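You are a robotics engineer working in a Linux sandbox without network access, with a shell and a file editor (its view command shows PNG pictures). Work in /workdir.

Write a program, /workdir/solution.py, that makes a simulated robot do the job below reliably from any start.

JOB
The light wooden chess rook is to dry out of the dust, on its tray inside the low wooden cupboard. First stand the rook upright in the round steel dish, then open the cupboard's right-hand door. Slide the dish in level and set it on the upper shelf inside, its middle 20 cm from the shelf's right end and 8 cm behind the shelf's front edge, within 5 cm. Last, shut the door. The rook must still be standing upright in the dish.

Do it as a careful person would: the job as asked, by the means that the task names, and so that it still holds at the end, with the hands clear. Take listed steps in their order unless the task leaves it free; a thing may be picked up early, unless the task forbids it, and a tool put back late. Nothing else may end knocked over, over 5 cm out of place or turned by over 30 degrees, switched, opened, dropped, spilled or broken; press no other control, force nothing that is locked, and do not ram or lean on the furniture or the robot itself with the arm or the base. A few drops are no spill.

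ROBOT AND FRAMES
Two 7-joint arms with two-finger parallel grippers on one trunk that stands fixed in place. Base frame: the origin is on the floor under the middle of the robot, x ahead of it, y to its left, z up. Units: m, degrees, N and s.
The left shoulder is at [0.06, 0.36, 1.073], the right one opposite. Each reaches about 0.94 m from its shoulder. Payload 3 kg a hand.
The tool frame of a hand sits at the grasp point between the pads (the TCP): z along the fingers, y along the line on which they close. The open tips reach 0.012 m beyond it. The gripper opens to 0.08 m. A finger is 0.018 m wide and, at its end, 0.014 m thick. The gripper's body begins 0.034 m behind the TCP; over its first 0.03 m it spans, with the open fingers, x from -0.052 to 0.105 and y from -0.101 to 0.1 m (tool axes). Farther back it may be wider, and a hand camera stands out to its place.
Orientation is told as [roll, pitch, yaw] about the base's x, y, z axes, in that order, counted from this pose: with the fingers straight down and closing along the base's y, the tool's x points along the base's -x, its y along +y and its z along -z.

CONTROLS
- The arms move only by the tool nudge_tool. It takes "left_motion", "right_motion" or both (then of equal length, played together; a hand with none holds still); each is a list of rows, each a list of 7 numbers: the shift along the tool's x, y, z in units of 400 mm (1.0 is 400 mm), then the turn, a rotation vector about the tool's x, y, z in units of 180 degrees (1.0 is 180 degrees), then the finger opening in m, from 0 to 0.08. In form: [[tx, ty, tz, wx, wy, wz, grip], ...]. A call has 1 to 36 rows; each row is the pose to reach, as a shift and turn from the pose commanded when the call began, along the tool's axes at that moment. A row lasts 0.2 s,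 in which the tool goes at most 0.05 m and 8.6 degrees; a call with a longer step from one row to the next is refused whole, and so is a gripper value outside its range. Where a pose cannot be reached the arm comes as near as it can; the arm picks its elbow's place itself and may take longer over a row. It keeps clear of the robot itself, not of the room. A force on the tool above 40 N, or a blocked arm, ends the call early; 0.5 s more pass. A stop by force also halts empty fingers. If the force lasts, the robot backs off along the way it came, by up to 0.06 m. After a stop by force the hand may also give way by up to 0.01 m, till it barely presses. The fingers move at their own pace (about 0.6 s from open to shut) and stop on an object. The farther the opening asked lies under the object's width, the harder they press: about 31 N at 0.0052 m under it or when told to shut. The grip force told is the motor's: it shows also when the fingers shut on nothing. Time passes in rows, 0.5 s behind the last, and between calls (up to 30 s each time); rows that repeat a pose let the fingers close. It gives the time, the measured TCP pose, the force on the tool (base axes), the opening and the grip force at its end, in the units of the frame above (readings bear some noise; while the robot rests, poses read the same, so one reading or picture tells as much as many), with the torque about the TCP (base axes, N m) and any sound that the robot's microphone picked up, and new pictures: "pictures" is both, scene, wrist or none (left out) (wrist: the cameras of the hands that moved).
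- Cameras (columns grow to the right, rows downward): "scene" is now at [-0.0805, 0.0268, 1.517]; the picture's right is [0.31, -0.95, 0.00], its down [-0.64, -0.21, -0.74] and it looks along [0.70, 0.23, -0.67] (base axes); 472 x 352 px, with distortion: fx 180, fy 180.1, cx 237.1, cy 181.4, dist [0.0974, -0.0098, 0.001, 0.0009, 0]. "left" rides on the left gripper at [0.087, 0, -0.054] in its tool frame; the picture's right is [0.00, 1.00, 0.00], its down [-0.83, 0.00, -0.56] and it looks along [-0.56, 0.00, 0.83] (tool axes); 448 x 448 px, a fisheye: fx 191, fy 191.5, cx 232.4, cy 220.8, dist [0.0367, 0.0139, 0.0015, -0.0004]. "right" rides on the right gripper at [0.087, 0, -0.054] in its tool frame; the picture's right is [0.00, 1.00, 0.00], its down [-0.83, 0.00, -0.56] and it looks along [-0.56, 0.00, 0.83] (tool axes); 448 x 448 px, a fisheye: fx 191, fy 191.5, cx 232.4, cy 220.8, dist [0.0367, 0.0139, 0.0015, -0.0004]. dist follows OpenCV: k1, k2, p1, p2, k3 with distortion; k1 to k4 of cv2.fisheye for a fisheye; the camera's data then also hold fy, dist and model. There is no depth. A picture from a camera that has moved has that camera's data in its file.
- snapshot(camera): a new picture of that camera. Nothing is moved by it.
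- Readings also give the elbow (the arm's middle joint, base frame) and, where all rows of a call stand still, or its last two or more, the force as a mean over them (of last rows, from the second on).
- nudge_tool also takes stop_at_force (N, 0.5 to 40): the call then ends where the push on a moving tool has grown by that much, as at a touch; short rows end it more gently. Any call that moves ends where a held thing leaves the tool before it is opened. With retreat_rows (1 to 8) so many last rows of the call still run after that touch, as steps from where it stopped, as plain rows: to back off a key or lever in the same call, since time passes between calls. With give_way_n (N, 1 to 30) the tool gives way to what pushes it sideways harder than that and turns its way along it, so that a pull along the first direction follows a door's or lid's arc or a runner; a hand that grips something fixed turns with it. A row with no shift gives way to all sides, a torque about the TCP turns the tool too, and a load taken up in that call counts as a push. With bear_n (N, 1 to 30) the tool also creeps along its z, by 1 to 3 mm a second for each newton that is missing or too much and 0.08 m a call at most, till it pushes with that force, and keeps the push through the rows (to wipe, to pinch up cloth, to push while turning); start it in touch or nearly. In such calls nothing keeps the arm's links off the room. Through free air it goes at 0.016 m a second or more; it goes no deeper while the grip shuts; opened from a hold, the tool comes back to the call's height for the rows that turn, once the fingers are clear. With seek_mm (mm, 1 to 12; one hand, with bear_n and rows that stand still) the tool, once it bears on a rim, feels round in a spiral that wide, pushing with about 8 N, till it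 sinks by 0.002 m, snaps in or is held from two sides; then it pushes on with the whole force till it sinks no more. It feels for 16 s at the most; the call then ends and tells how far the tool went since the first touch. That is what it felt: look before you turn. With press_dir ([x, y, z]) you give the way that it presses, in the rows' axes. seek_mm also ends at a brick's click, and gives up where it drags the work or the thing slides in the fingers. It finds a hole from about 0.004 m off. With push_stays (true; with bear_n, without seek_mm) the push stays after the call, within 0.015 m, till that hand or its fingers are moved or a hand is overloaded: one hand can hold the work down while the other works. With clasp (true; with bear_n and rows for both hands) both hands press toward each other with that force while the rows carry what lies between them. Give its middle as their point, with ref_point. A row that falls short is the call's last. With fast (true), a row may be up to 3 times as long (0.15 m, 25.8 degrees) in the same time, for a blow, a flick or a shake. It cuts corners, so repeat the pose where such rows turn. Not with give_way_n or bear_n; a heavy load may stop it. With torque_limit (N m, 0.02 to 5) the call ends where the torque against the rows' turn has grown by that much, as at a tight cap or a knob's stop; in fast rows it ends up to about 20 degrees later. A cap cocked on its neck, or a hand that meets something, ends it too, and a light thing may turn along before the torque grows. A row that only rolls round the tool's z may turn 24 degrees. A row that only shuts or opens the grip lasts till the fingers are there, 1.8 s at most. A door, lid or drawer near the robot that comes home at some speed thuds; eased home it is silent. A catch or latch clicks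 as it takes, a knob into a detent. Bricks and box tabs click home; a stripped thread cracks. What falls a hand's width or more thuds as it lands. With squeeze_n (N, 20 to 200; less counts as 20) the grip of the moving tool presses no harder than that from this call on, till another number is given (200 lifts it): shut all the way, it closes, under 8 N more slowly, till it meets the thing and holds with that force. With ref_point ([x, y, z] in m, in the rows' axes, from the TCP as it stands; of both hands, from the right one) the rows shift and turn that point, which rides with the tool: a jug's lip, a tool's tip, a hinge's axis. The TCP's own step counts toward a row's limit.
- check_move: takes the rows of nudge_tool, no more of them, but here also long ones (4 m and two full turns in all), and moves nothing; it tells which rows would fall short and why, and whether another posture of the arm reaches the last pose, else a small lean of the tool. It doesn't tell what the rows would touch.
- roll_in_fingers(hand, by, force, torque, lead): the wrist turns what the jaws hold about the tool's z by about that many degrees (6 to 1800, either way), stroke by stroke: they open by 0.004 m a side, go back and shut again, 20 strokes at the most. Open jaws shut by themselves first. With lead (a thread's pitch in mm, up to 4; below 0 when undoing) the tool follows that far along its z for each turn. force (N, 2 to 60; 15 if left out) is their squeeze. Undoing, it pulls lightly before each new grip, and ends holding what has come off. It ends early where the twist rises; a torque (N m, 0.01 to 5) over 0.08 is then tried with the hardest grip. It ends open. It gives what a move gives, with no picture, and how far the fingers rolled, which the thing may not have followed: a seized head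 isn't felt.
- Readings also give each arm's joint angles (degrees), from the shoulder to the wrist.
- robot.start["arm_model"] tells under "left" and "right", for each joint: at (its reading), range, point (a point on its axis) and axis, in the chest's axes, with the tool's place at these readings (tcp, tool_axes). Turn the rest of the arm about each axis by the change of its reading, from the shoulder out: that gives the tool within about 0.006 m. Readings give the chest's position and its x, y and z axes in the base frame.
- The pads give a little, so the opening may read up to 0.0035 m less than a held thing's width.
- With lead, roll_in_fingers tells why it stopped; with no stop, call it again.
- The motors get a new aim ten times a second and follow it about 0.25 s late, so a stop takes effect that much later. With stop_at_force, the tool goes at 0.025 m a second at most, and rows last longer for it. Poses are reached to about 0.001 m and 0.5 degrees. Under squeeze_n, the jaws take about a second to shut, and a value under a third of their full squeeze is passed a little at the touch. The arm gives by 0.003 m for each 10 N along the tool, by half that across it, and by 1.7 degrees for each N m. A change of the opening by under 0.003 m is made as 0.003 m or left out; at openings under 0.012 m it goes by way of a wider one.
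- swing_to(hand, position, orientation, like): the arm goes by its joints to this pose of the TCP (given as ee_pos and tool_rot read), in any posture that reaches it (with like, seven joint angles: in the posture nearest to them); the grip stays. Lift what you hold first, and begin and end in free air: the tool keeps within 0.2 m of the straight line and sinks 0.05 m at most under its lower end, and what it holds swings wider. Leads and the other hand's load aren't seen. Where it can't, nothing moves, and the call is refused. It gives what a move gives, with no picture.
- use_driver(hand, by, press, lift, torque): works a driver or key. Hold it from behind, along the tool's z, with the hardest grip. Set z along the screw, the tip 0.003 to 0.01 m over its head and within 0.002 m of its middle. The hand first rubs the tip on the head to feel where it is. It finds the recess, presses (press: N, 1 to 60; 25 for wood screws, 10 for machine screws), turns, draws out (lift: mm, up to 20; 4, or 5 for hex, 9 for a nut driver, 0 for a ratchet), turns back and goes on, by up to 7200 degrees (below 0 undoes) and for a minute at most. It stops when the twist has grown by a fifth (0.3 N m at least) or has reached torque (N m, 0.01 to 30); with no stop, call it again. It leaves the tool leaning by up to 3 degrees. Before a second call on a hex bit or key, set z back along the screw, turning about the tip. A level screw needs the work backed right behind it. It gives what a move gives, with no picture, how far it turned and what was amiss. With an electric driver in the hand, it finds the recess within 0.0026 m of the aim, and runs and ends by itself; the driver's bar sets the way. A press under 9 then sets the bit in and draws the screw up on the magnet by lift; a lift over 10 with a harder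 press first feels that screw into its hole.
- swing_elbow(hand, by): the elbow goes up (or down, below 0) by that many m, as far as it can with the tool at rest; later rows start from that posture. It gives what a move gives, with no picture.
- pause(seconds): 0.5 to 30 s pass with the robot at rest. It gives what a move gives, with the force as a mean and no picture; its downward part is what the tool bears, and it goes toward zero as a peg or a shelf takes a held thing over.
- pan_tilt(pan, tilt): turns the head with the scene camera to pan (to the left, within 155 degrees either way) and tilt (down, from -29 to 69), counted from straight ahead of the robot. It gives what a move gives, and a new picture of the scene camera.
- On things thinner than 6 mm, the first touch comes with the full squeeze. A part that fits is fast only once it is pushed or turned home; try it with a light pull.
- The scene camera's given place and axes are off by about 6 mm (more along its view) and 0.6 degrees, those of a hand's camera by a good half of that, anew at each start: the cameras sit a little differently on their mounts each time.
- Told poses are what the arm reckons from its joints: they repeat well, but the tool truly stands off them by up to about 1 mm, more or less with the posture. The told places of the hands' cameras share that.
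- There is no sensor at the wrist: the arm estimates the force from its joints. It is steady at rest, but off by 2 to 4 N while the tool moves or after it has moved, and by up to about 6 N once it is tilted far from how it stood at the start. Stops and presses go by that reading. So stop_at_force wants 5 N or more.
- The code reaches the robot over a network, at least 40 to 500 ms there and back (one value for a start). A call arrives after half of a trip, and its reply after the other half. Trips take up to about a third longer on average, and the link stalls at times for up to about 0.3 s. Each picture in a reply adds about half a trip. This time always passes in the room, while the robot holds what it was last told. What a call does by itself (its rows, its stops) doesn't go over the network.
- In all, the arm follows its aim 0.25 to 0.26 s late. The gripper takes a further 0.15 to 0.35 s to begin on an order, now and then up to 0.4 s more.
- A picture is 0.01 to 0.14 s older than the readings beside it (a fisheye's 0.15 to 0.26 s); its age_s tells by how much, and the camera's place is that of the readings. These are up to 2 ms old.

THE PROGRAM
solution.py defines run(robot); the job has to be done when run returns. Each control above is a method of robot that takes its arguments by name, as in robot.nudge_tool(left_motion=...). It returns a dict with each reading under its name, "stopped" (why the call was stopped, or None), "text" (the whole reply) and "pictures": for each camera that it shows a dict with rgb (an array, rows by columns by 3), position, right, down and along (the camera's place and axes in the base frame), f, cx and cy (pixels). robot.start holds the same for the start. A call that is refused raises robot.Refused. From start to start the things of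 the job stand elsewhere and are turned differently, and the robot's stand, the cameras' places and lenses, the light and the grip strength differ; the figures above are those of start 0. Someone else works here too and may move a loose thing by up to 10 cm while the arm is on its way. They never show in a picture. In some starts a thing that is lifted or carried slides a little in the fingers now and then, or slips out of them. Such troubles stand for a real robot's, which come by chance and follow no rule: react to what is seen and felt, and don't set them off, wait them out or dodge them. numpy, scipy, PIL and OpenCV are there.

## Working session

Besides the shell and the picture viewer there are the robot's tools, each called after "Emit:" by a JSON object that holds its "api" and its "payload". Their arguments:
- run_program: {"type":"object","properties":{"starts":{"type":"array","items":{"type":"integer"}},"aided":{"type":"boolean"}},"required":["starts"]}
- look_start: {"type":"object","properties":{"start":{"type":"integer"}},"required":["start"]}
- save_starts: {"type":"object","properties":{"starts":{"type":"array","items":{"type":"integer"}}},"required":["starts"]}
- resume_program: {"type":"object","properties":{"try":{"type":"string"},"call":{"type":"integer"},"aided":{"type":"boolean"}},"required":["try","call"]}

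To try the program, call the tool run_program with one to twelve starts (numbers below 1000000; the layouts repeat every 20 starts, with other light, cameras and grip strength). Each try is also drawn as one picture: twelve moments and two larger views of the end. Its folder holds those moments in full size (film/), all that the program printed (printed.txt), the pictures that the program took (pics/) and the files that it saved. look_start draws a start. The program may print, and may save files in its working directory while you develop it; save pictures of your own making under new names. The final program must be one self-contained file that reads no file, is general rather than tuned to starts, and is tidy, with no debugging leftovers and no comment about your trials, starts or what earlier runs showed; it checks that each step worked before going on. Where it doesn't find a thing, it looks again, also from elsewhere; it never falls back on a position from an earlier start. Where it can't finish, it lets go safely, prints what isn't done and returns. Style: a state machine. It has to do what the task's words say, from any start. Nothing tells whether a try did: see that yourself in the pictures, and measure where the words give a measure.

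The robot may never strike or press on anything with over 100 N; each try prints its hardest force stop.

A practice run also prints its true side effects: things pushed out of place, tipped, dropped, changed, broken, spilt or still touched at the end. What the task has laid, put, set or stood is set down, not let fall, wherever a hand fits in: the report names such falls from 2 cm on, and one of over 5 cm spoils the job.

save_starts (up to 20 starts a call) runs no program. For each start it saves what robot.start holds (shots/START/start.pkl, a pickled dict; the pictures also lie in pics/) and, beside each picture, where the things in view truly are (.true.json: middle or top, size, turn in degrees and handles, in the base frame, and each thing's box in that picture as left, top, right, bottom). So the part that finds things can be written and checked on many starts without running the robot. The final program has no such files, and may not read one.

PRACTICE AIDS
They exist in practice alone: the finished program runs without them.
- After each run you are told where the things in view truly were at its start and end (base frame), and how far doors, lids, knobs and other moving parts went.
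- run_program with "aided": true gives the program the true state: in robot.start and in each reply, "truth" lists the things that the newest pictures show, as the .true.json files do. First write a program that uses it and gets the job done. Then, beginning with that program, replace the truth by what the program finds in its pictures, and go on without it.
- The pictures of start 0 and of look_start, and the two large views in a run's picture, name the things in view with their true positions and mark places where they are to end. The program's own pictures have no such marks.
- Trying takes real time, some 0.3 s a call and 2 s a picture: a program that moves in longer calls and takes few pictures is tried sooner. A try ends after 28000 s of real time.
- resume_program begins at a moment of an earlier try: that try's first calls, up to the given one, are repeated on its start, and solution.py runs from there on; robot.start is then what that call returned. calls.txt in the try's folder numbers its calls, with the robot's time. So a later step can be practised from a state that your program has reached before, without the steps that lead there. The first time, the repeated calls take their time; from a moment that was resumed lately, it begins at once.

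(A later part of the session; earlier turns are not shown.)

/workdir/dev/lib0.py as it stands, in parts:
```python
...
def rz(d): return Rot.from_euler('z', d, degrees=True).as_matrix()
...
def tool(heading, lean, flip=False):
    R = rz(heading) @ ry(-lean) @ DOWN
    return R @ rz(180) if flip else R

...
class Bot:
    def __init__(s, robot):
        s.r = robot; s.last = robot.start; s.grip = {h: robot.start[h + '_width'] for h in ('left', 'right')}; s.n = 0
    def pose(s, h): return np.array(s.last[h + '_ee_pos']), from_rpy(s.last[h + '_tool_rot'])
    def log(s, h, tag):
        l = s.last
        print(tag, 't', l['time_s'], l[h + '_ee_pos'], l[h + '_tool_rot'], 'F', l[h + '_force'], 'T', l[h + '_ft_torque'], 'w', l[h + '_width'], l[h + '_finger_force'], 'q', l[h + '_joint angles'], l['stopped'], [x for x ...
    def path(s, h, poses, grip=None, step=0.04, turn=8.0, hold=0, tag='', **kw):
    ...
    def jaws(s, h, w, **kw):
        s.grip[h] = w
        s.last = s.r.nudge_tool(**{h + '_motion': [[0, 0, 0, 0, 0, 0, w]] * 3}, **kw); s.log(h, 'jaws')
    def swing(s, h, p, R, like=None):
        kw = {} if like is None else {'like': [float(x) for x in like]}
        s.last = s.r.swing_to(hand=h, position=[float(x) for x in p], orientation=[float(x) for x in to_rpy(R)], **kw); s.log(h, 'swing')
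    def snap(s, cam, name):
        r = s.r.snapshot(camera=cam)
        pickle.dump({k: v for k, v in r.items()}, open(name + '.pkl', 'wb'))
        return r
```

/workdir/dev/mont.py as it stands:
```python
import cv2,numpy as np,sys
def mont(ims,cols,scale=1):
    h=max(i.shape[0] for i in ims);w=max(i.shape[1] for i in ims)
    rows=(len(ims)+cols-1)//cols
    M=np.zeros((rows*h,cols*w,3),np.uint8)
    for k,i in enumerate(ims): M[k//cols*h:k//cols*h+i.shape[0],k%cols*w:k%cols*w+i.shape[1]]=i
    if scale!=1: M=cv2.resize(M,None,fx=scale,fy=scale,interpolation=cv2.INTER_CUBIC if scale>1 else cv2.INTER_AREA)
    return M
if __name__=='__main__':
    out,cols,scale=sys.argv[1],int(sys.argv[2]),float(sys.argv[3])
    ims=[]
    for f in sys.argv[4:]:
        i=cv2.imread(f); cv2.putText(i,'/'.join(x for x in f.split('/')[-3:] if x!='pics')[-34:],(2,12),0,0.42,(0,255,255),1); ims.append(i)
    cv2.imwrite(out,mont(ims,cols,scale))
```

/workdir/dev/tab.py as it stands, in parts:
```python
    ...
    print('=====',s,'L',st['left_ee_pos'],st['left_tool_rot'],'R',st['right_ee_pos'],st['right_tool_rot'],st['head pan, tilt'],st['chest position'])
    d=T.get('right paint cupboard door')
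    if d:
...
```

```bash
cd /workdir; cat > dev/cam.py <<'E'
import numpy as np, cv2, json, pickle
def project(c,P):
    d=np.asarray(P,float)-c['position']
    x,y,z=d@c['right'],d@c['down'],d@c['along']
    k=c['dist']
    if c['model']=='fisheye':
        r=np.hypot(x,y)+1e-12; t=np.arctan2(r,z); t2=t*t
        s=t*(1+t2*(k[0]+t2*(k[1]+t2*(k[2]+t2*k[3]))))/r
        u,v=x*s,y*s; ok=t<1.4
    else:
        ok=z>0.02; z=np.where(ok,z,1); x,y=x/z,y/z; r2=x*x+y*y; ok&=r2<4
        s=1+r2*(k[0]+r2*(k[1]+r2*k[4]))
        u=x*s+2*k[2]*x*y+k[3]*(r2+2*x*x); v=y*s+k[2]*(r2+2*y*y)+2*k[3]*x*y
    return np.stack([np.where(ok,c['cx']+c['f']*u,-99),np.where(ok,c['cy']+c['fy']*v,-99)],-1)
def warp(c,P):
    uv=project(c,P).astype(np.float32)
    return cv2.remap(np.ascontiguousarray(c['rgb'][...,::-1]),uv[...,0],uv[...,1],cv2.INTER_CUBIC)
def truth(s):
    T={}
    for c in ['scene','left','right']:
        for t in json.load(open(f'/workdir/shots/{s}/pics/000_{c}.true.json'))['things']: T[t['name']]=t
    return T
def frame(s):
    d=truth(s%20)['right paint cupboard door']; p=np.array(d['pivot']); h=np.array(d['handles'][0])-p
    yaw=np.radians(np.round((np.degrees(np.arctan2(h[1],h[0]))-96.2)/45)*45)
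    R=np.array([[np.cos(yaw),-np.sin(yaw),0],[np.sin(yaw),np.cos(yaw),0],[0,0,1]])
    return np.array([p[0],p[1],0]),R
def grid(im,us,vs,step,lab=1):
    for t in np.arange(-2,2,step):
        j=(t-us[0])/(us[1]-us[0]); i=(t-vs[0])/(vs[1]-vs[0])
        if 0<=j<len(us): 
            j=int(round(j)); im[::6,min(j,im.shape[1]-1)]=(255,0,255); cv2.putText(im,'%.2f'%t,(j+1,10),0,0.35,(255,0,0),1)
        if 0<=i<len(vs): 
            i=int(round(i)); im[min(i,im.shape[0]-1),::6]=(255,0,255); cv2.putText(im,'%.2f'%t,(0,i-1),0,0.35,(255,0,0),1)
    return im
def topview(c,o,R,z,X=(0.5,-0.9),Y=(1.2,-0.7),res=0.0025,g=0.1):
    xs=np.arange(X[0],X[1],-res); ys=np.arange(Y[0],Y[1],-res)
    P=np.stack([*np.meshgrid(xs,ys,indexing='ij'),np.full((len(xs),len(ys)),z)],-1)@R.T+o
    return grid(warp(c,P),ys,xs,g)
def frontview(c,o,R,x,Y=(0.5,-0.1),Z=(0.9,0.3),res=0.001,g=0.05):
    zs=np.arange(Z[0],Z[1],-res); ys=np.arange(Y[0],Y[1],-res)
    z,y=np.meshgrid(zs,ys,indexing='ij')
    P=np.stack([np.full(z.shape,x),y,z],-1)@R.T+o
    return grid(warp(c,P),ys,zs,g)
def sideview(c,o,R,y,X=(0.45,-0.15),Z=(0.9,0.3),res=0.001,g=0.05):
    zs=np.arange(Z[0],Z[1],-res); xs=np.arange(X[0],X[1],-res)
    z,x=np.meshgrid(zs,xs,indexing='ij')
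    P=np.stack([x,np.full(z.shape,y),z],-1)@R.T+o
    return grid(warp(c,P),xs,zs,g)
E
python3 - <<'E'
import sys; sys.path.insert(0,'dev')
from cam import *; from mont import mont
ims=[]
for s,c,z in [(11,'scene',.8),(19,'right',.8),(19,'scene',0.0),(19,'scene',.74)]:
    st=pickle.load(open(f'shots/{s}/start.pkl','rb')); o,R=frame(s)
    if z==.74: ims.append(topview(st['pictures'][c],np.zeros(3),np.eye(3),z,X=(0.9,-0.5),Y=(0.95,-0.95)))
    else: ims.append(topview(st['pictures'][c],o,R,z))
cv2.imwrite('dev/m1.png',mont(ims,2))
E
```

```text
(no output)
```

View /workdir/dev/m1.png

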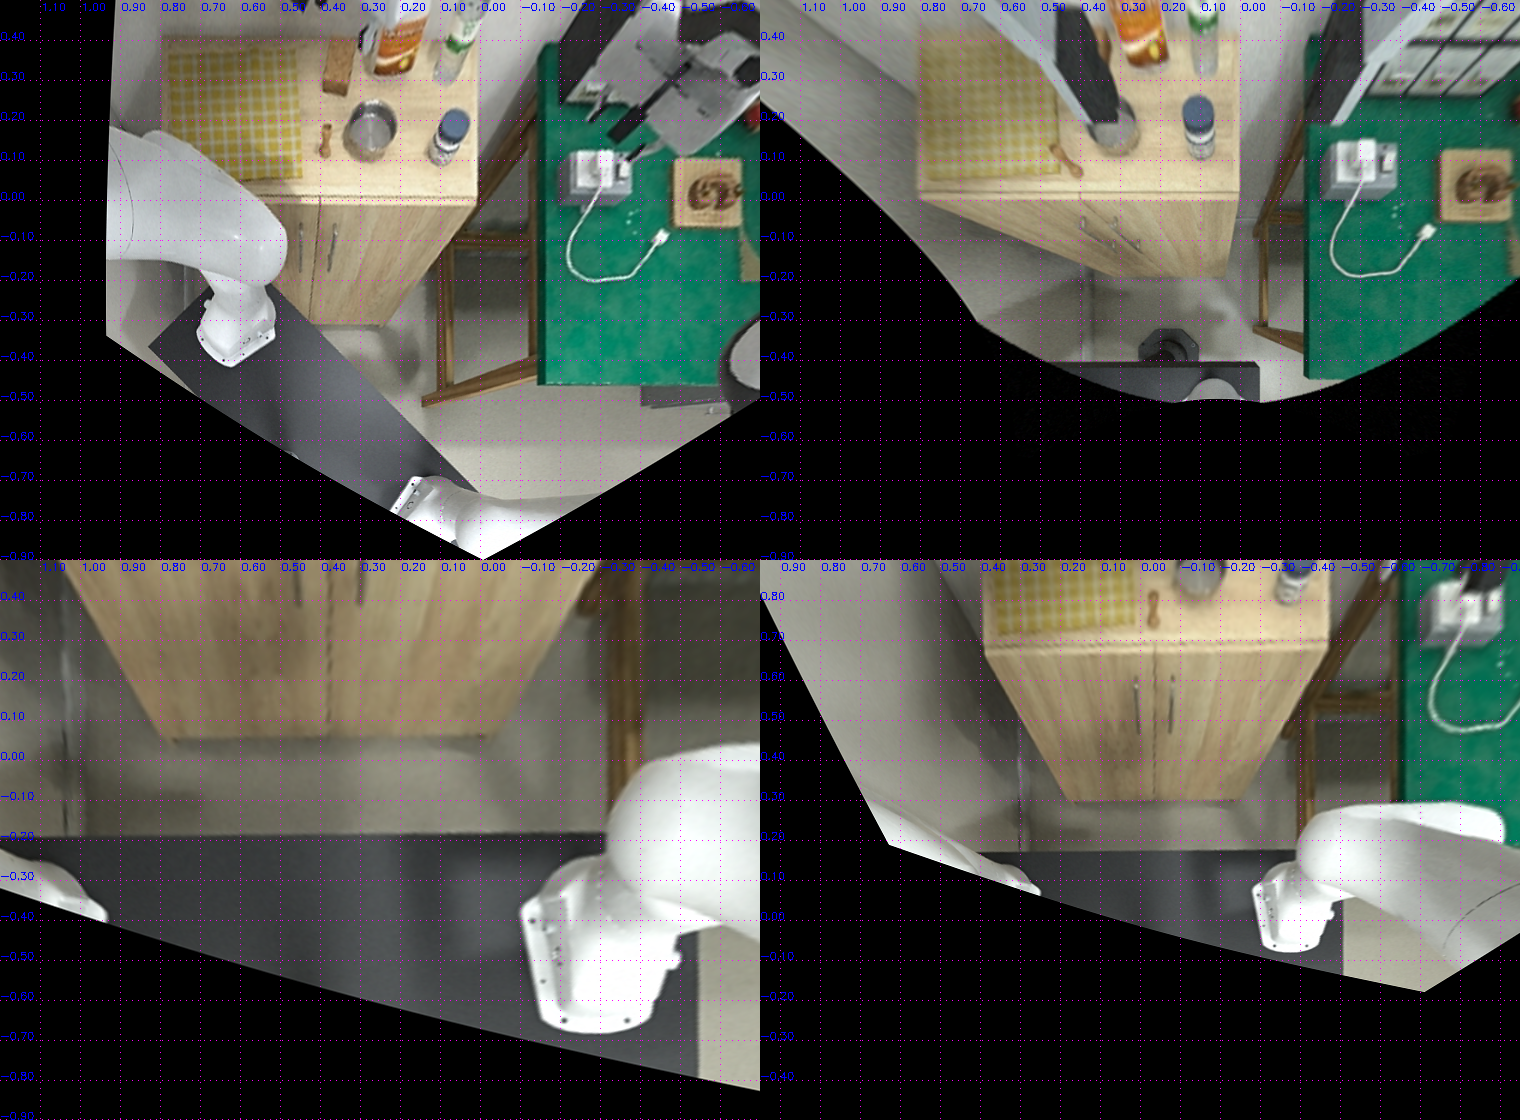

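```bash
cd /workdir; cat > dev/e1.py <<'E'

def truth_frame(T):
    d = T['right paint cupboard door']; p = np.array(d['pivot']); h = np.array(d['handles'][0]) - p
    yaw = np.round((np.degrees(np.arctan2(h[1], h[0])) - 96.2 - d['now']) / 45) * 45
    return np.array([p[0], p[1], 0]), yaw

def run(robot):
    b = Bot(robot)
    tr = robot.start['truth']
    print(type(tr), str(tr)[:300])
    T = {t['name']: t for t in (tr['things'] if isinstance(tr, dict) else tr)}
    o, yaw = truth_frame(T)
    W = lambda x, y, z: o + rz(yaw) @ [x, y, z]
    rook = np.array(T['chess rook']['centre']); dish = np.array(T['steel parts dish']['centre'])
    h = 'left'
    b.path(h, [(np.r_[rook[:2], 0.93], tool(yaw, 0))]); print(b.snap(h, 'a1').keys())
    b.path(h, [(np.r_[dish[:2], 0.90], tool(yaw, 0))]); b.snap(h, 'a2')
    b.path(h, [(W(0.03, 0.35, 0.9), tool(yaw, 0)), (W(0.03, 0.35, 0.83), tool(yaw, 20))]); b.snap(h, 'a3')
    b.path(h, [(W(-0.1, 0.35, 0.88), tool(yaw, 20)), (W(-0.1, 0.35, 0.78), tool(yaw, 35))]); b.snap(h, 'a4')
    b.path(h, [(W(-0.12, 0.25, 0.78), tool(yaw+20, 35))]); b.snap(h, 'a5')
    b.snap('right', 'a6'); b.snap('scene', 'a7')
    print(b.last['text'])
E
cat dev/lib0.py dev/e1.py > solution.py
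```

```text
(no output)
```

Emit:
{"api": "run_program", "payload": {"starts": [0], "aided": true}}

```text
start 0: the program ran to its end; ended at 14 s after 12 calls; force stops 0; side effects: none; picture: runs/003_start0/film.png
truly, at the start (base frame, m): chess rook middle [0.564, 0.606, 0.828], turned 65.0 degrees; parts dish top [0.629, 0.496, 0.814], turned -12.0 degrees; right paint cupboard door middle [0.591, 0.345, 0.441], turned to 0.0 degrees (shut 0.0, open 108.0); steel parts dish middle [0.629, 0.496, 0.817], turned -12.0 degrees; duster middle [0.444, 0.779, 0.803], its own corners [[0.218, 0.765, 0.803], [0.456, 0.554, 0.803], [0.668, 0.793, 0.804], [0.431, 1.003, 0.806]], 100% lying open; spray bottle trigger middle [0.776, 0.615, 1.025], turned to -0.0 degrees (shut 0.0, open 20.0); sanding block middle [0.707, 0.679, 0.815], turned 35.0 degrees; motor lead middle [0.853, -0.106, 0.811]; motor lead plug middle [0.931, 0.049, 0.852], turned -45.0 degrees; lid middle [0.75, 0.354, 0.863], turned -30.0 degrees; spray bottle middle [0.806, 0.594, 0.935], turned -35.0 degrees
truly, at the end (base frame, m): chess rook middle [0.564, 0.606, 0.828], turned 65.0 degrees; parts dish top [0.651, 0.404, 0.814], turned -12.0 degrees; right paint cupboard door middle [0.591, 0.345, 0.441], turned to 0.0 degrees (shut 0.0, open 108.0); steel parts dish middle [0.651, 0.404, 0.817], turned -12.0 degrees; white paint pot middle [0.75, 0.354, 0.833], turned -30.0 degrees; lid middle [0.75, 0.354, 0.863], turned -30.0 degrees; motor lead middle [0.853, -0.106, 0.811]; motor lead plug middle [0.931, 0.049, 0.852], turned -45.0 degrees
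truly, parts that move: right paint cupboard door turns from 0 (shut) to 108 (open) degrees: 0 at the start, 0 to 0 on the way, 0 at the end; spray bottle trigger turns from 0 (shut) to 20 (open) degrees: -0 at the start, -0 to -0 on the way, -0 at the end; left paint cupboard door turns from 0 (shut) to 108 (open) degrees: 0 at the start, 0 to 0 on the way, 0 at the end
<class 'list'> [{'name': 'chess rook', 'centre': [0.564, 0.606, 0.828], 'size': [0.031, 0.031, 0.056], 'yaw': 65.0, 'tilt': 0, 'foot_top_z': [0.8, 0.856]}, {'name': 'parts dish', 'top': [0.629, 0.496, 0.814], 'size': [0.075, 0.075], 'yaw': -12.0}, {'name': 'right paint cupboard door', 'centre': [0.591, 0.345, 0.44
 t 1.8 [0.564, 0.6056, 0.9297] [0.3, 0.2, 45.1] F [-1.9, 0.1, -0.3] T [-0.04, -0.15, 0.08] w 0.08 0.1 q [-30.1, 13.1, 4.2, 124.0, -1.7, 43.2, 20.3] None ["left joints allow a turn about the tool's z of: [260.0, -100.0]"]
dict_keys(['stopped', 'text', 'taken', 'truth', 'pictures'])
 t 3.6 [0.629, 0.4959, 0.9004] [0.0, -0.3, 44.9] F [-1.0, 2.3, 0.1] T [-0.23, 0.11, 0.28] w 0.08 0.0 q [-20.5, 19.5, 7.2, 119.8, -4.0, 40.7, 34.3] None ["left joints allow a turn about the tool's z of: [280.0, -90.0]"]
 t 6.4 [0.4991, 0.4665, 0.8303] [-0.5, -19.9, 45.1] F [1.4, 0.3, 0.9] T [0.02, 0.34, 0.34] w 0.08 0.2 q [0.6, 13.9, -21.3, 147.8, -71.3, 3.2, 96.5] None ["left joints allow a turn about the tool's z of: [310.0, -140.0]"]
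 t 11.3 [0.408, 0.3756, 0.7795] [0.3, -34.9, 45.0] F [2.4, 0.4, -0.2] T [-0.11, 0.54, 0.49] w 0.08 0.0 q [63.9, 37.9, -37.5, 168.5, 25.6, -29.5, 55.9] None ["left joints allow a turn about the tool's z of: [330.0, -80.0]"]
 t 13.1 [0.4648, 0.2889, 0.7811] [-0.1, -35.0, 65.1] F [1.7, 1.1, -1.3] T [-0.15, 0.32, 0.33] w 0.08 0.1 q [96.6, 53.3, -55.8, 149.9, 45.1, 14.0, 68.4] None ["left joints allow a turn about the tool's z of: [360.0, -70.0]"]
time_s: 13.1
left_ee_pos: [0.4648, 0.2889, 0.7811]
left_tool_rot: [-0.1, -35.0, 65.1]
left_force: [1.7, 1.1, -1.3]
left_ft_torque: [-0.15, 0.32, 0.33]
left_width: 0.08
left_finger_force: 0.1
left_joint angles: [96.6, 53.3, -55.8, 149.9, 45.1, 14.0, 68.4]
left_elbow: [0.096, 0.073, 1.224]
right_ee_pos: [0.5829, 0.0272, 1.1083]
right_tool_rot: [0.0, 0.0, 0.1]
right_force: [-1.2, 1.2, -0.7]
right_ft_torque: [-0.13, -0.08, 0.1]
right_width: 0.08
right_finger_force: 0.1
right_joint angles: [32.8, 17.1, 4.3, 90.3, -1.3, 72.7, 37.3]
right_elbow: [0.201, -0.262, 1.351]
left joints allow a turn about the tool's z of: [360.0, -70.0]
chest position: [0.0, 0.0001, 1.073]
chest axes: [[1.0, -0.0001, 0.0], [0.0001, 1.0, 0.0], [0.0, 0.0, 1.0]]
head pan, tilt: [17.8, 42.3]
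```

```bash
cd /workdir; ls -R runs/003_start0 | head -60; cat runs/003_start0/calls.txt | cut -c1-200; python3 dev/mont.py dev/m1.png 3 1.4 $(ls runs/003_start0/pics/*.png | tail -7 | grep -v right)
```

```text
runs/003_start0:
a1.pkl
a2.pkl
a3.pkl
a4.pkl
a5.pkl
a6.pkl
a7.pkl
calls.txt
film
film.png
pics
printed.txt
solution.py

runs/003_start0/film:
00_0s.png
01_0s.png
02_6s.png
03_6s.png
04_6s.png
05_12s.png
06_12s.png
07_14s.png
08_14s.png
09_14s.png
10_14s.png
11_14s.png

runs/003_start0/pics:
000_left.json
000_left.png
000_right.json
000_right.png
000_scene.json
000_scene.png
002_left.json
002_left.png
004_left.json
004_left.png
007_left.json
007_left.png
009_left.json
009_left.png
012_left.json
012_left.png
013_right.json
013_right.png
014_scene.json
014_scene.png
1 1.8 s nudge_tool
2 2.0 s snapshot
3 3.6 s nudge_tool
4 3.8 s snapshot
5 6.4 s nudge_tool
6 6.6 s snapshot
7 11.3 s nudge_tool
8 11.5 s snapshot
9 13.1 s nudge_tool
10 13.3 s snapshot
11 13.7 s snapshot
12 13.9 s snapshot
```

View /workdir/dev/m1.png

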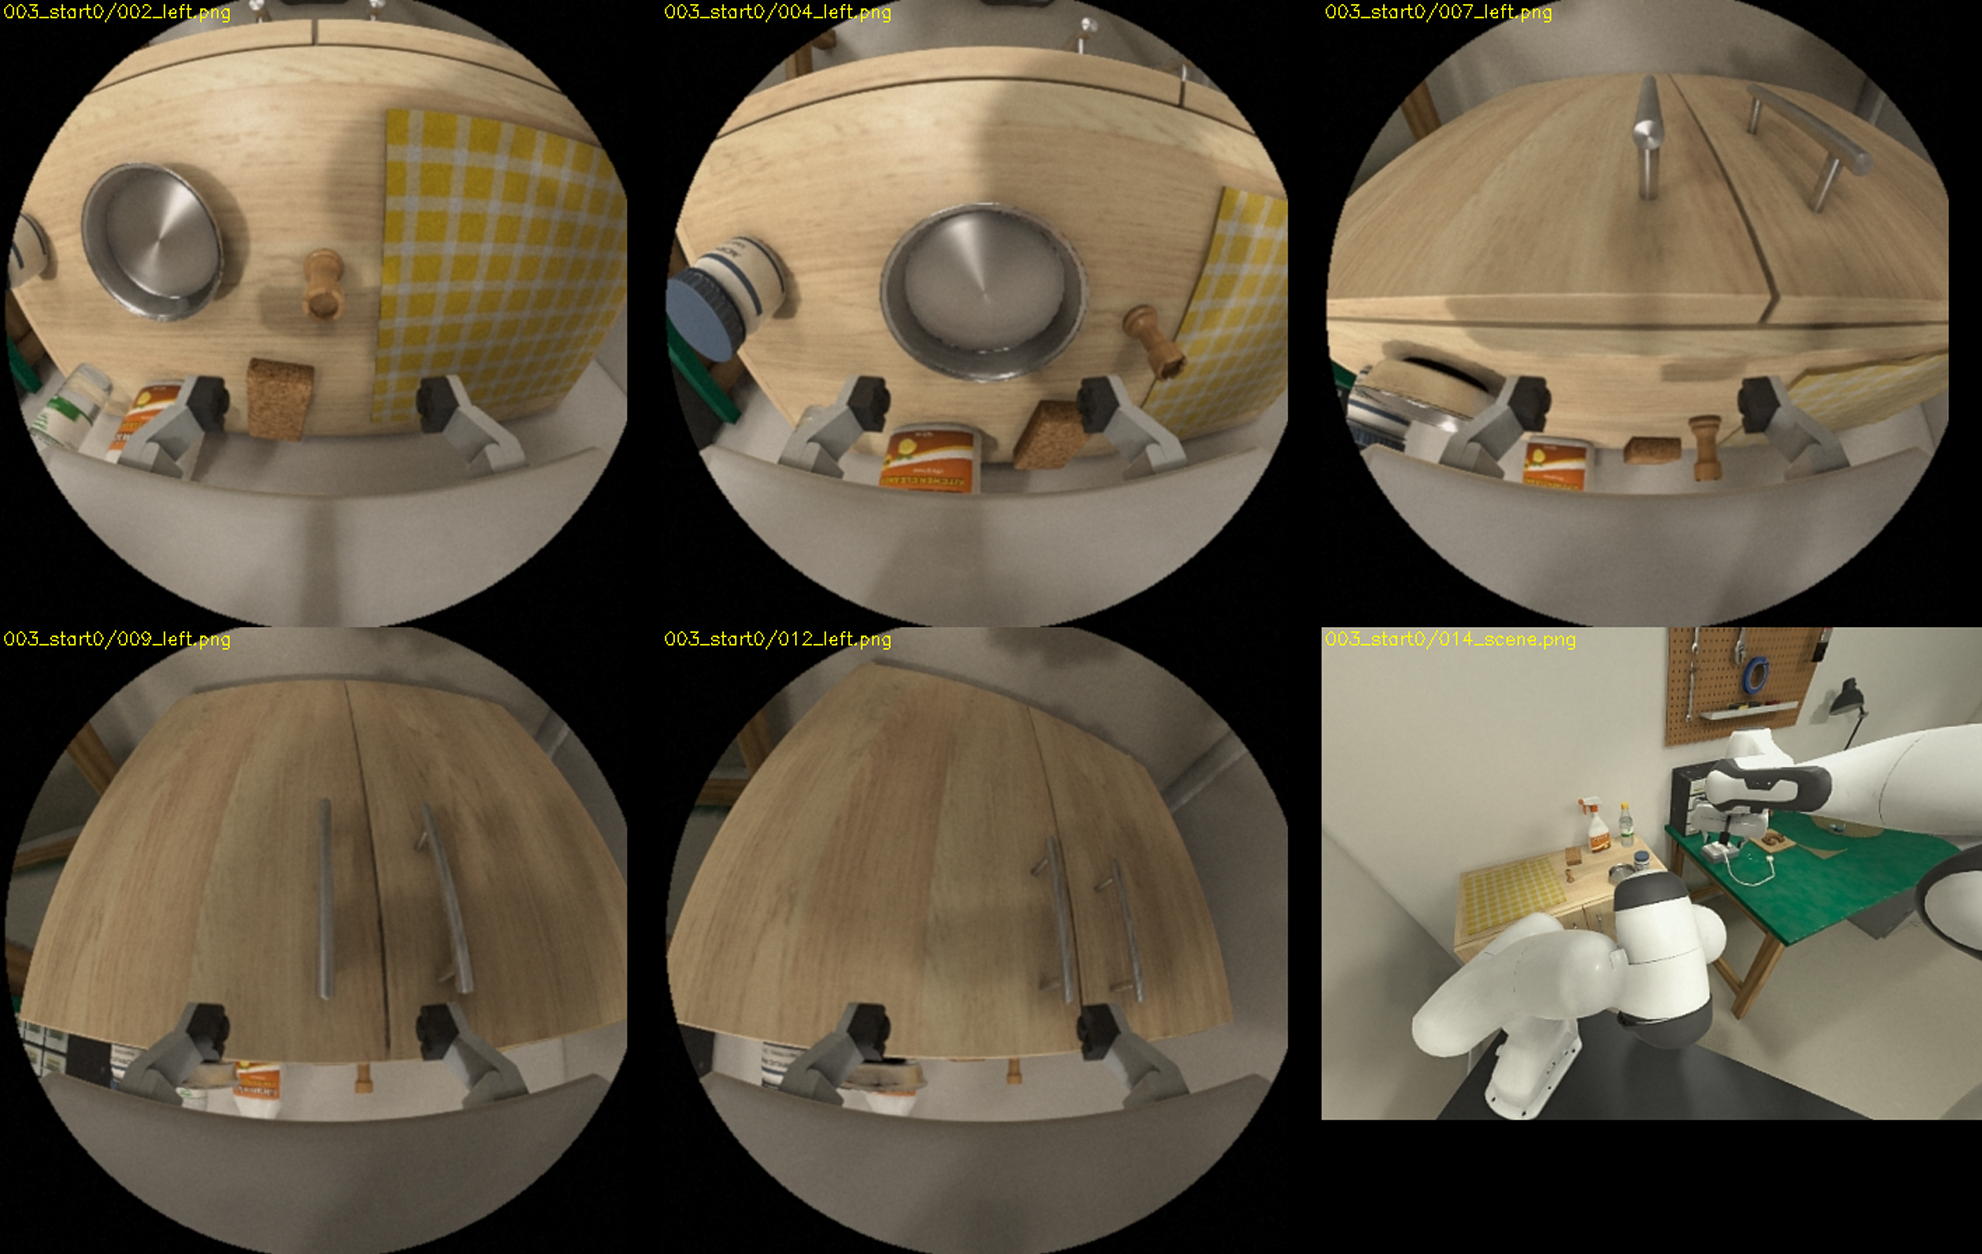

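View /workdir/runs/003_start0/film.png

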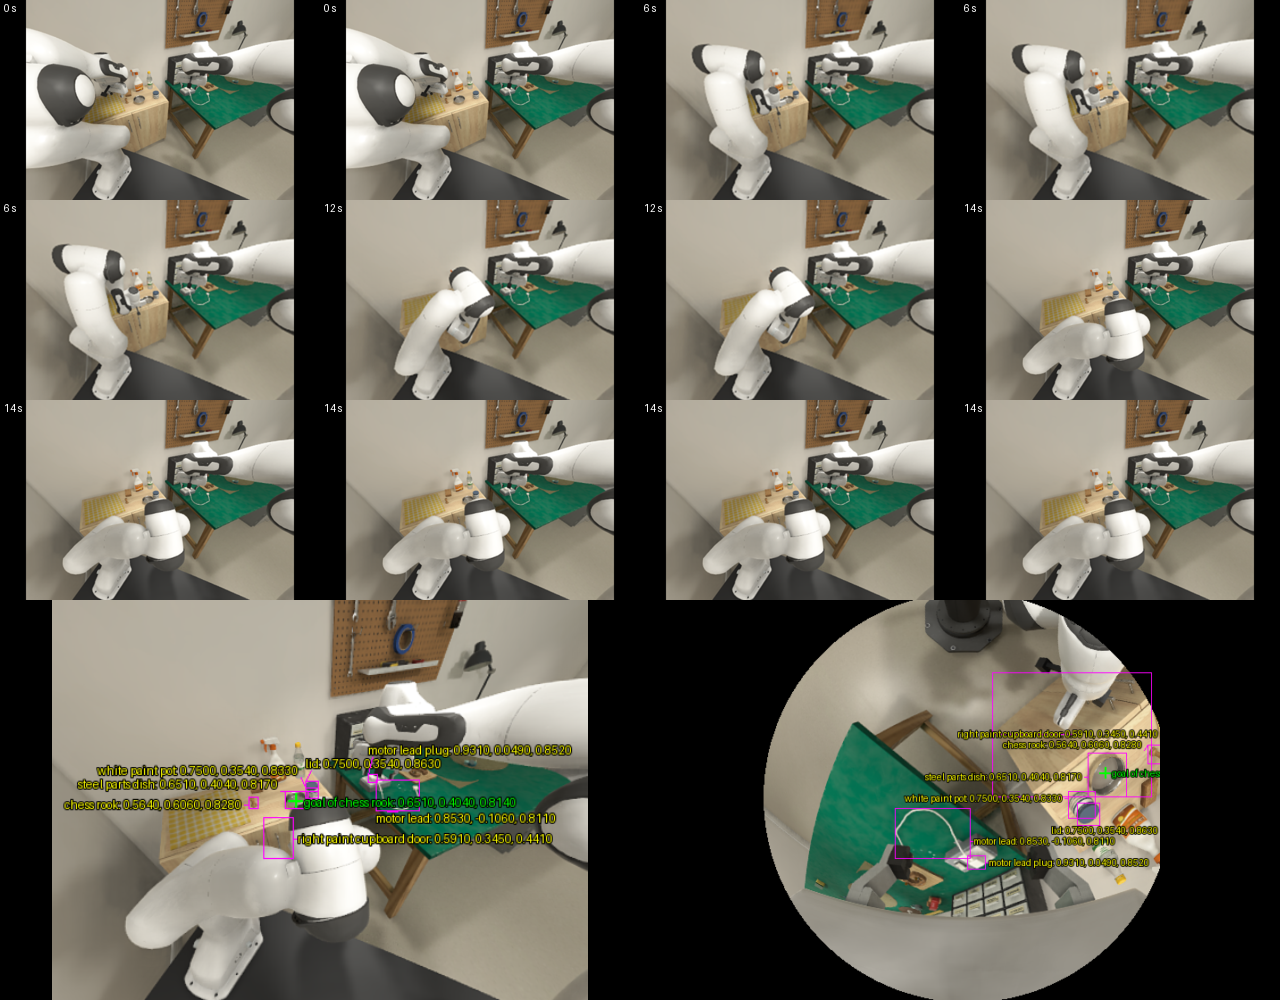

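```bash
cd /workdir; python3 - <<'E'
import sys; sys.path.insert(0,'dev')
from cam import *; from mont import mont
o,R=frame(0)
L=lambda n,c='left':pickle.load(open(f'runs/003_start0/{n}.pkl','rb'))['pictures'][c]
d=(np.array([.629,.496,0])-o)@R; r=(np.array([.564,.606,0])-o)@R; print(d,r,(np.array([.651,.404,0])-o)@R)
ims=[frontview(L('a4'),o,R,-0.038,Y=(0.5,0.25),Z=(0.81,0.56),res=0.0005,g=0.02),frontview(L('a5'),o,R,-0.038,Y=(0.5,0.25),Z=(0.81,0.56),res=0.0005,g=0.02),
 topview(L('a3'),o,R,0.8,X=(0.15,-0.1),Y=(0.5,0.25),res=0.0005,g=0.02),
 topview(L('a2'),np.array([.629,.496,0]),R,0.833,X=(.075,-.075),Y=(.075,-.075),res=0.0003,g=0.01),
 topview(L('a2'),np.array([.629,.496,0]),R,0.802,X=(.075,-.075),Y=(.075,-.075),res=0.0003,g=0.01),
 frontview(L('a3'),np.array([.564,.606,0]),R,0,Y=(0.04,-.04),Z=(0.87,0.79),res=0.00016,g=0.01)]
cv2.imwrite('dev/m1.png',mont(ims,3))
E
cat > dev/e2.py <<'E'

def truth_frame(T):
    d = T['right paint cupboard door']; p = np.array(d['pivot']); h = np.array(d['handles'][0]) - p
    yaw = np.round((np.degrees(np.arctan2(h[1], h[0])) - 96.2 - d['now']) / 45) * 45
    return np.array([p[0], p[1], 0]), yaw

def run(robot):
    b = Bot(robot)
    T = {t['name']: t for t in robot.start['truth']}
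    o, yaw = truth_frame(T)
    W = lambda x, y, z, a=0: o + rz(yaw + a) @ [x, y, z]
    h = 'right'
    b.path('left', [(np.array([0.3, 0.7, 1.15]), tool(45, 0))])
    b.path(h, [(W(-.1, .352, .95), tool(yaw, 0)), (W(-.08, .352, .80), tool(yaw + 15, 30))]); b.snap(h, 'b0')
    b.path(h, [(W(-.038, .352, .725), tool(yaw + 15, 30))], stop_at_force=8); b.snap(h, 'b1')
    b.jaws(h, 0.0, squeeze_n=40)
    for a0, a1 in [(0, 2), (2, 4), (4, 10), (10, 30), (30, 60), (60, 90)]:
        b.path(h, [(W(-.038, .352, .725, a), tool(yaw + 15 + a * 0.55, 30)) for a in np.linspace(a0, a1, 9)[1:]], tag=str(a1))
    b.snap('scene', 'b2')
    b.jaws(h, 0.04)
    b.path(h, [(W(-.06, .36, .80, 90), tool(yaw + 64, 30)), (W(-.06, .36, .95, 90), tool(yaw + 30, 0)), (np.array([0.35, -0.5, 1.1]), tool(0, 0))])
    h = 'left'
    b.path(h, [(W(-0.1, 0.25, 0.95), tool(yaw - 30, 0))]); b.snap(h, 'b3'); b.snap('scene', 'b4')
    b.swing(h, W(-0.05, 0.25, 0.90), tool(yaw - 20, 45, True), like=[20, 23, -6, 140, -98, 40, -32])
    b.path(h, [(W(-0.05, 0.25, 0.62), tool(yaw - 20, 45, True))]); b.snap(h, 'b5')
    b.path(h, [(W(-0.05, 0.22, 0.55), tool(yaw - 10, 60, True))]); b.snap(h, 'b6'); b.snap('scene', 'b7'); b.snap('right', 'b8')
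E
cat dev/lib0.py dev/e2.py > solution.py
```

```text
[0.14212846 0.27930718 0.        ] [0.17394827 0.40305087 0.        ] [0.09263099 0.19869701 0.        ]
```

View /workdir/dev/m1.png

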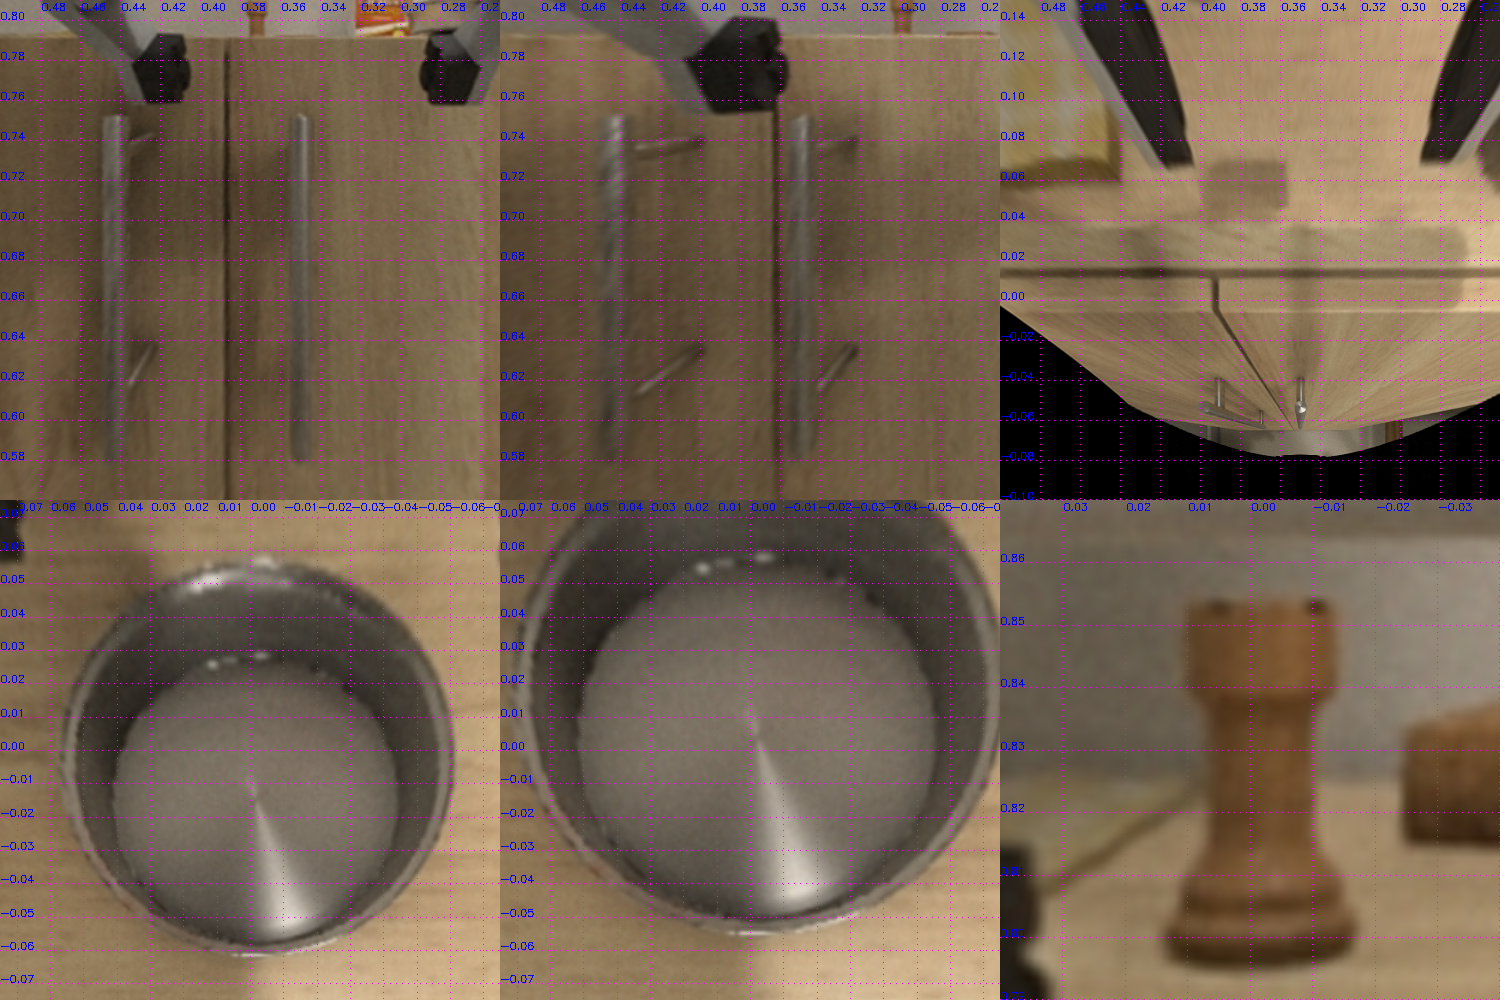

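Emit:
{"api": "run_program", "payload": {"starts": [2], "aided": true}}

```text
start 2: the program crashed; ended at 0 s after 1 calls; force stops 0; side effects: none; picture: runs/004_start2/film.png
truly, at the start (base frame, m): chess rook middle [0.528, 0.433, 0.828], turned -157.0 degrees; parts dish top [0.594, 0.344, 0.814], turned 134.0 degrees; right paint cupboard door middle [0.591, 0.203, 0.441], turned to 0.0 degrees (shut 0.0, open 108.0); steel parts dish middle [0.594, 0.344, 0.817], turned 134.0 degrees; spray bottle trigger middle [0.776, 0.474, 1.025], turned to -0.0 degrees (shut 0.0, open 20.0); duster middle [0.444, 0.637, 0.803], its own corners [[0.218, 0.624, 0.803], [0.456, 0.412, 0.803], [0.668, 0.651, 0.804], [0.431, 0.861, 0.806]], 100% lying open; sanding block middle [0.707, 0.537, 0.815], turned 35.0 degrees; spray bottle middle [0.806, 0.453, 0.935], turned -35.0 degrees; lid middle [0.75, 0.212, 0.863], turned -30.0 degrees; white paint pot middle [0.75, 0.212, 0.833], turned -30.0 degrees; lid middle [0.898, 0.346, 1.01], turned -45.0 degrees
truly, at the end (base frame, m): chess rook middle [0.528, 0.433, 0.828], turned -157.0 degrees; parts dish top [0.594, 0.344, 0.814], turned 134.0 degrees; right paint cupboard door middle [0.591, 0.203, 0.441], turned to 0.0 degrees (shut 0.0, open 108.0); steel parts dish middle [0.594, 0.344, 0.817], turned 134.0 degrees; spray bottle trigger middle [0.776, 0.474, 1.025], turned to -0.0 degrees (shut 0.0, open 20.0); duster middle [0.444, 0.637, 0.803], its own corners [[0.218, 0.624, 0.803], [0.456, 0.412, 0.803], [0.668, 0.651, 0.804], [0.431, 0.861, 0.806]], 100% lying open; sanding block middle [0.707, 0.537, 0.815], turned 35.0 degrees; spray bottle middle [0.806, 0.453, 0.935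], turned -35.0 degrees; lid middle [0.75, 0.212, 0.863], turned -30.0 degrees; white paint pot middle [0.75, 0.212, 0.833], turned -30.0 degrees; lid middle [0.898, 0.346, 1.01], turned -45.0 degrees
truly, parts that move: right paint cupboard door turns from 0 (shut) to 108 (open) degrees: 0 at the start, 0 to 0 on the way, 0 at the end; spray bottle trigger turns from 0 (shut) to 20 (open) degrees: -0 at the start, -0 to -0 on the way, -0 at the end
Traceback (most recent call last):
  File "solution.py", line 89, in run
    b.path('left', [(np.array([0.3, 0.7, 1.15]), tool(45, 0))])
    ~~~~~~^^^^^^^^^^^^^^^^^^^^^^^^^^^^^^^^^^^^^^^^^^^^^^^^^^^^^
  File "solution.py", line 63, in path
    s.last = s.r.nudge_tool(**{h + '_motion': rows}, **kw)
             ~~~~~~~~~~~~~~^^^^^^^^^^^^^^^^^^^^^^^^^^^^^^^
Refused: 0.0801 is not a number from 0 to 0.08
```

```bash
cd /workdir; sed -i "s/s.grip = {h: robot.start\[h + '_width'\] for/s.grip = {h: 0.08 for/; s/if not x.startswith(('left_', 'right_',/if not x.startswith(('left', 'right',/" dev/lib0.py; cat dev/lib0.py dev/e2.py > solution.py
```

```text
(no output)
```

Emit:
{"api": "run_program", "payload": {"starts": [2], "aided": true}}

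```text
start 2: the program ran to its end; ended at 50 s after 25 calls; force stops 0; side effects: none; picture: runs/005_start2/film.png
truly, at the start (base frame, m): chess rook middle [0.528, 0.433, 0.828], turned -157.0 degrees; parts dish top [0.594, 0.344, 0.814], turned 134.0 degrees; right paint cupboard door middle [0.591, 0.203, 0.441], turned to 0.0 degrees (shut 0.0, open 108.0); steel parts dish middle [0.594, 0.344, 0.817], turned 134.0 degrees; spray bottle trigger middle [0.776, 0.474, 1.025], turned to -0.0 degrees (shut 0.0, open 20.0); duster middle [0.444, 0.637, 0.803], its own corners [[0.218, 0.624, 0.803], [0.456, 0.412, 0.803], [0.668, 0.651, 0.804], [0.431, 0.861, 0.806]], 100% lying open; sanding block middle [0.707, 0.537, 0.815], turned 35.0 degrees; spray bottle middle [0.806, 0.453, 0.935], turned -35.0 degrees; lid middle [0.75, 0.212, 0.863], turned -30.0 degrees; white paint pot middle [0.75, 0.212, 0.833], turned -30.0 degrees; lid middle [0.898, 0.346, 1.01], turned -45.0 degrees
truly, at the end (base frame, m): parts dish top [0.594, 0.344, 0.814], turned 134.0 degrees; right paint cupboard door middle [0.578, -0.078, 0.441], turned to 89.8 degrees (shut 0.0, open 108.0); steel parts dish middle [0.594, 0.344, 0.817], turned 134.0 degrees; top paint cupboard shelf top [0.598, 0.491, 0.449], turned -45.0 degrees; wood varnish tin middle [0.477, 0.456, 0.508], turned -34.0 degrees; white paint pot middle [0.75, 0.212, 0.833], turned -30.0 degrees; lid middle [0.75, 0.212, 0.863], turned -30.0 degrees; left paint cupboard door middle [0.309, 0.485, 0.441], turned to 0.0 degrees (shut 0.0, open 108.0); wood varnish tin middle [0.386, 0.547, 0.508], turned -47.0 degrees; hand brush middle [0.629, 0.279, 0.137], turned -44.0 degrees
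truly, parts that move: right paint cupboard door turns from 0 (shut) to 108 (open) degrees: 0 at the start, 0 to 89.8 on the way, 89.8 at the end; spray bottle trigger turns from 0 (shut) to 20 (open) degrees: -0 at the start, -0 to -0 on the way, -0 at the end; left paint cupboard door turns from 0 (shut) to 108 (open) degrees: 0 at the start, 0 to 0 on the way, 0 at the end
9, -3.3] None []
 t 6.5 [0.42, 0.2479, 0.8002] [-0.1, -30.2, 60.3] F [-2.5, -0.1, -0.2] T [0.04, -0.13, -0.24] w 0.0801 0.1 q [52.8, 44.9, 2.7, 107.0, -30.4, -2.2, 24.6] None []
 t 11.2 [0.4501, 0.2767, 0.7243] [0.0, -30.0, 59.7] F [-0.8, -0.1, 1.0] T [-0.07, -0.14, -0.01] w 0.0801 0.0 q [52.1, 60.4, 3.4, 90.5, -28.7, -0.8, 22.1] None []
jaws t 13.9 [0.4493, 0.2774, 0.7244] [0.0, -29.8, 59.6] F [-1.6, 0.6, 1.2] T [0.24, -0.15, -0.18] w 0.0119 37.9 q [52.1, 60.3, 3.6, 90.5, -28.6, -0.4, 22.1] None []
2 t 16.3 [0.4433, 0.2699, 0.7245] [0.0, -29.8, 61.2] F [-0.8, 4.7, 1.2] T [-0.05, 0.23, 0.01] w 0.0119 38.6 q [51.5, 59.3, 3.9, 92.9, -29.5, -1.9, 21.1] None []
4 t 18.7 [0.4347, 0.2581, 0.7244] [-0.1, -30.1, 62.4] F [-1.7, 4.7, 0.0] T [-0.08, 0.33, -0.01] w 0.0119 37.8 q [52.0, 57.6, 2.8, 96.7, -30.2, -4.7, 21.2] None []
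10 t 21.1 [0.4147, 0.2257, 0.7244] [0.0, -30.1, 66.0] F [-5.1, 4.1, -0.1] T [-0.07, -0.1, -0.14] w 0.0115 38.3 q [51.6, 54.0, 1.6, 105.3, -32.6, -10.3, 19.9] None []
30 t 23.6 [0.3754, 0.1101, 0.7246] [0.0, -30.1, 76.0] F [-6.2, 0.1, -0.6] T [-0.34, -0.01, -0.2] w 0.0119 37.8 q [48.7, 46.3, -3.3, 127.0, -40.4, -26.0, 12.4] None []
60 t 25.9 [0.3946, -0.072, 0.7249] [0.0, -29.7, 93.2] F [-12.0, -1.9, -3.6] T [-0.24, -0.23, -0.22] w 0.0115 37.8 q [1.6, 44.4, 14.7, 139.2, -69.9, -20.3, -11.9] None []
90 t 28.7 [0.5037, -0.2222, 0.7254] [0.0, -30.8, 109.3] F [-8.3, -6.5, 1.8] T [-0.19, -0.23, -0.27] w 0.0119 38.1 q [-60.2, 68.0, 54.6, 131.2, -54.8, 32.8, -74.9] None []
jaws t 31.4 [0.504, -0.2225, 0.7254] [0.0, -30.7, 109.3] F [-3.2, -0.8, 1.0] T [-0.19, -0.31, -0.48] w 0.0399 0.0 q [-60.2, 67.9, 54.6, 131.2, -54.8, 32.7, -74.9] None []
 t 35.8 [0.3507, -0.4937, 1.1025] [-0.4, -0.3, -0.1] F [-1.7, -0.3, 0.0] T [0.18, -0.05, -0.18] w 0.0399 0.0 q [-144.5, 65.9, 135.3, 149.7, -40.4, 88.4, 14.8] None []
 t 40.0 [0.481, 0.1617, 0.9511] [-0.1, 0.2, 15.4] F [-1.6, 0.4, -0.2] T [-0.17, -0.17, -0.02] w 0.0801 0.1 q [-4.3, -4.0, 29.6, 142.4, 3.4, 41.3, 38.1] None []
swing t 44.2 [0.5142, 0.1972, 0.8999] [0.0, 45.2, -155.2] F [-3.0, -0.6, 2.0] T [-0.18, -0.24, -0.04] w 0.0801 0.0 q [37.4, 4.2, -13.4, 146.1, -95.2, 31.7, -44.3] None []
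 t 46.6 [0.512, 0.1966, 0.6196] [0.1, 44.7, -154.8] F [-3.3, 0.4, 2.8] T [-0.1, -0.14, -0.05] w 0.0801 0.0 q [33.7, 52.4, -5.9, 122.0, -122.0, 37.6, -3.4] None []
 t 48.6 [0.5354, 0.1763, 0.5509] [0.2, 59.9, -144.6] F [-2.3, 0.4, 1.8] T [-0.32, -0.14, -0.03] w 0.0801 0.0 q [39.0, 69.8, -3.4, 105.1, -104.4, 55.4, -4.7] None []
```

```bash
cd /workdir; python3 - <<'E'
import sys; sys.path.insert(0,'dev')
from cam import *; from mont import mont
o,R=frame(2)
P=lambda n:pickle.load(open(f'runs/005_start2/{n}.pkl','rb'))
L=lambda n:list(P(n)['pictures'].values())[0]
T={}
for n in ['b3','b4','b5','b6','b7','b8']:
    for t in P(n)['truth']: T[t['name']+str(t.get('centre'))]=t
for t in T.values():
    c=np.array(t.get('centre',t.get('top')))
    if c[2]<0.79: print(np.round((c-o)@R,3),t)
cv2.imwrite('dev/m1.png',mont([L(n)['rgb'][...,::-1] for n in ['b3','b4','b5','b6','b7','b8']],3,1.3))
E
```

```text
[-0.199  0.01   0.441] {'name': 'right paint cupboard door', 'centre': [0.578, -0.078, 0.441], 'handles': [[0.503, -0.219, 0.67]], 'moves': 'turns', 'axis': [0.0, 0.0, 1.0], 'pivot': [0.726, 0.056, 0.44], 'now': 89.8, 'shut_open': [0.0, 108.0]}
[0.217 0.398 0.449] {'name': 'top paint cupboard shelf', 'top': [0.598, 0.491, 0.449], 'size': [0.756, 0.364], 'yaw': -45.0}
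[0.107 0.459 0.508] {'name': 'wood varnish tin', 'centre': [0.477, 0.456, 0.508], 'size': [0.108, 0.108, 0.118], 'yaw': -34.0, 'tilt': 0, 'foot_top_z': [0.449, 0.567]}
[0.107 0.588 0.508] {'name': 'wood varnish tin', 'centre': [0.386, 0.547, 0.508], 'size': [0.108, 0.108, 0.118], 'yaw': -47.0, 'tilt': 0, 'foot_top_z': [0.449, 0.567]}
[0.008 0.598 0.441] {'name': 'left paint cupboard door', 'centre': [0.309, 0.485, 0.441], 'handles': [[0.384, 0.344, 0.67]], 'moves': 'turns', 'axis': [0.0, 0.0, -1.0], 'pivot': [0.162, 0.62, 0.44], 'now': 0.0, 'shut_open': [0.0, 108.0]}
[0.089 0.226 0.137] {'name': 'hand brush', 'centre': [0.629, 0.279, 0.137], 'size': [0.284, 0.036, 0.078], 'yaw': -44.0, 'tilt': 0, 'foot_top_z': [0.098, 0.176], 'handles': [[0.568, 0.338, 0.161]]}
```

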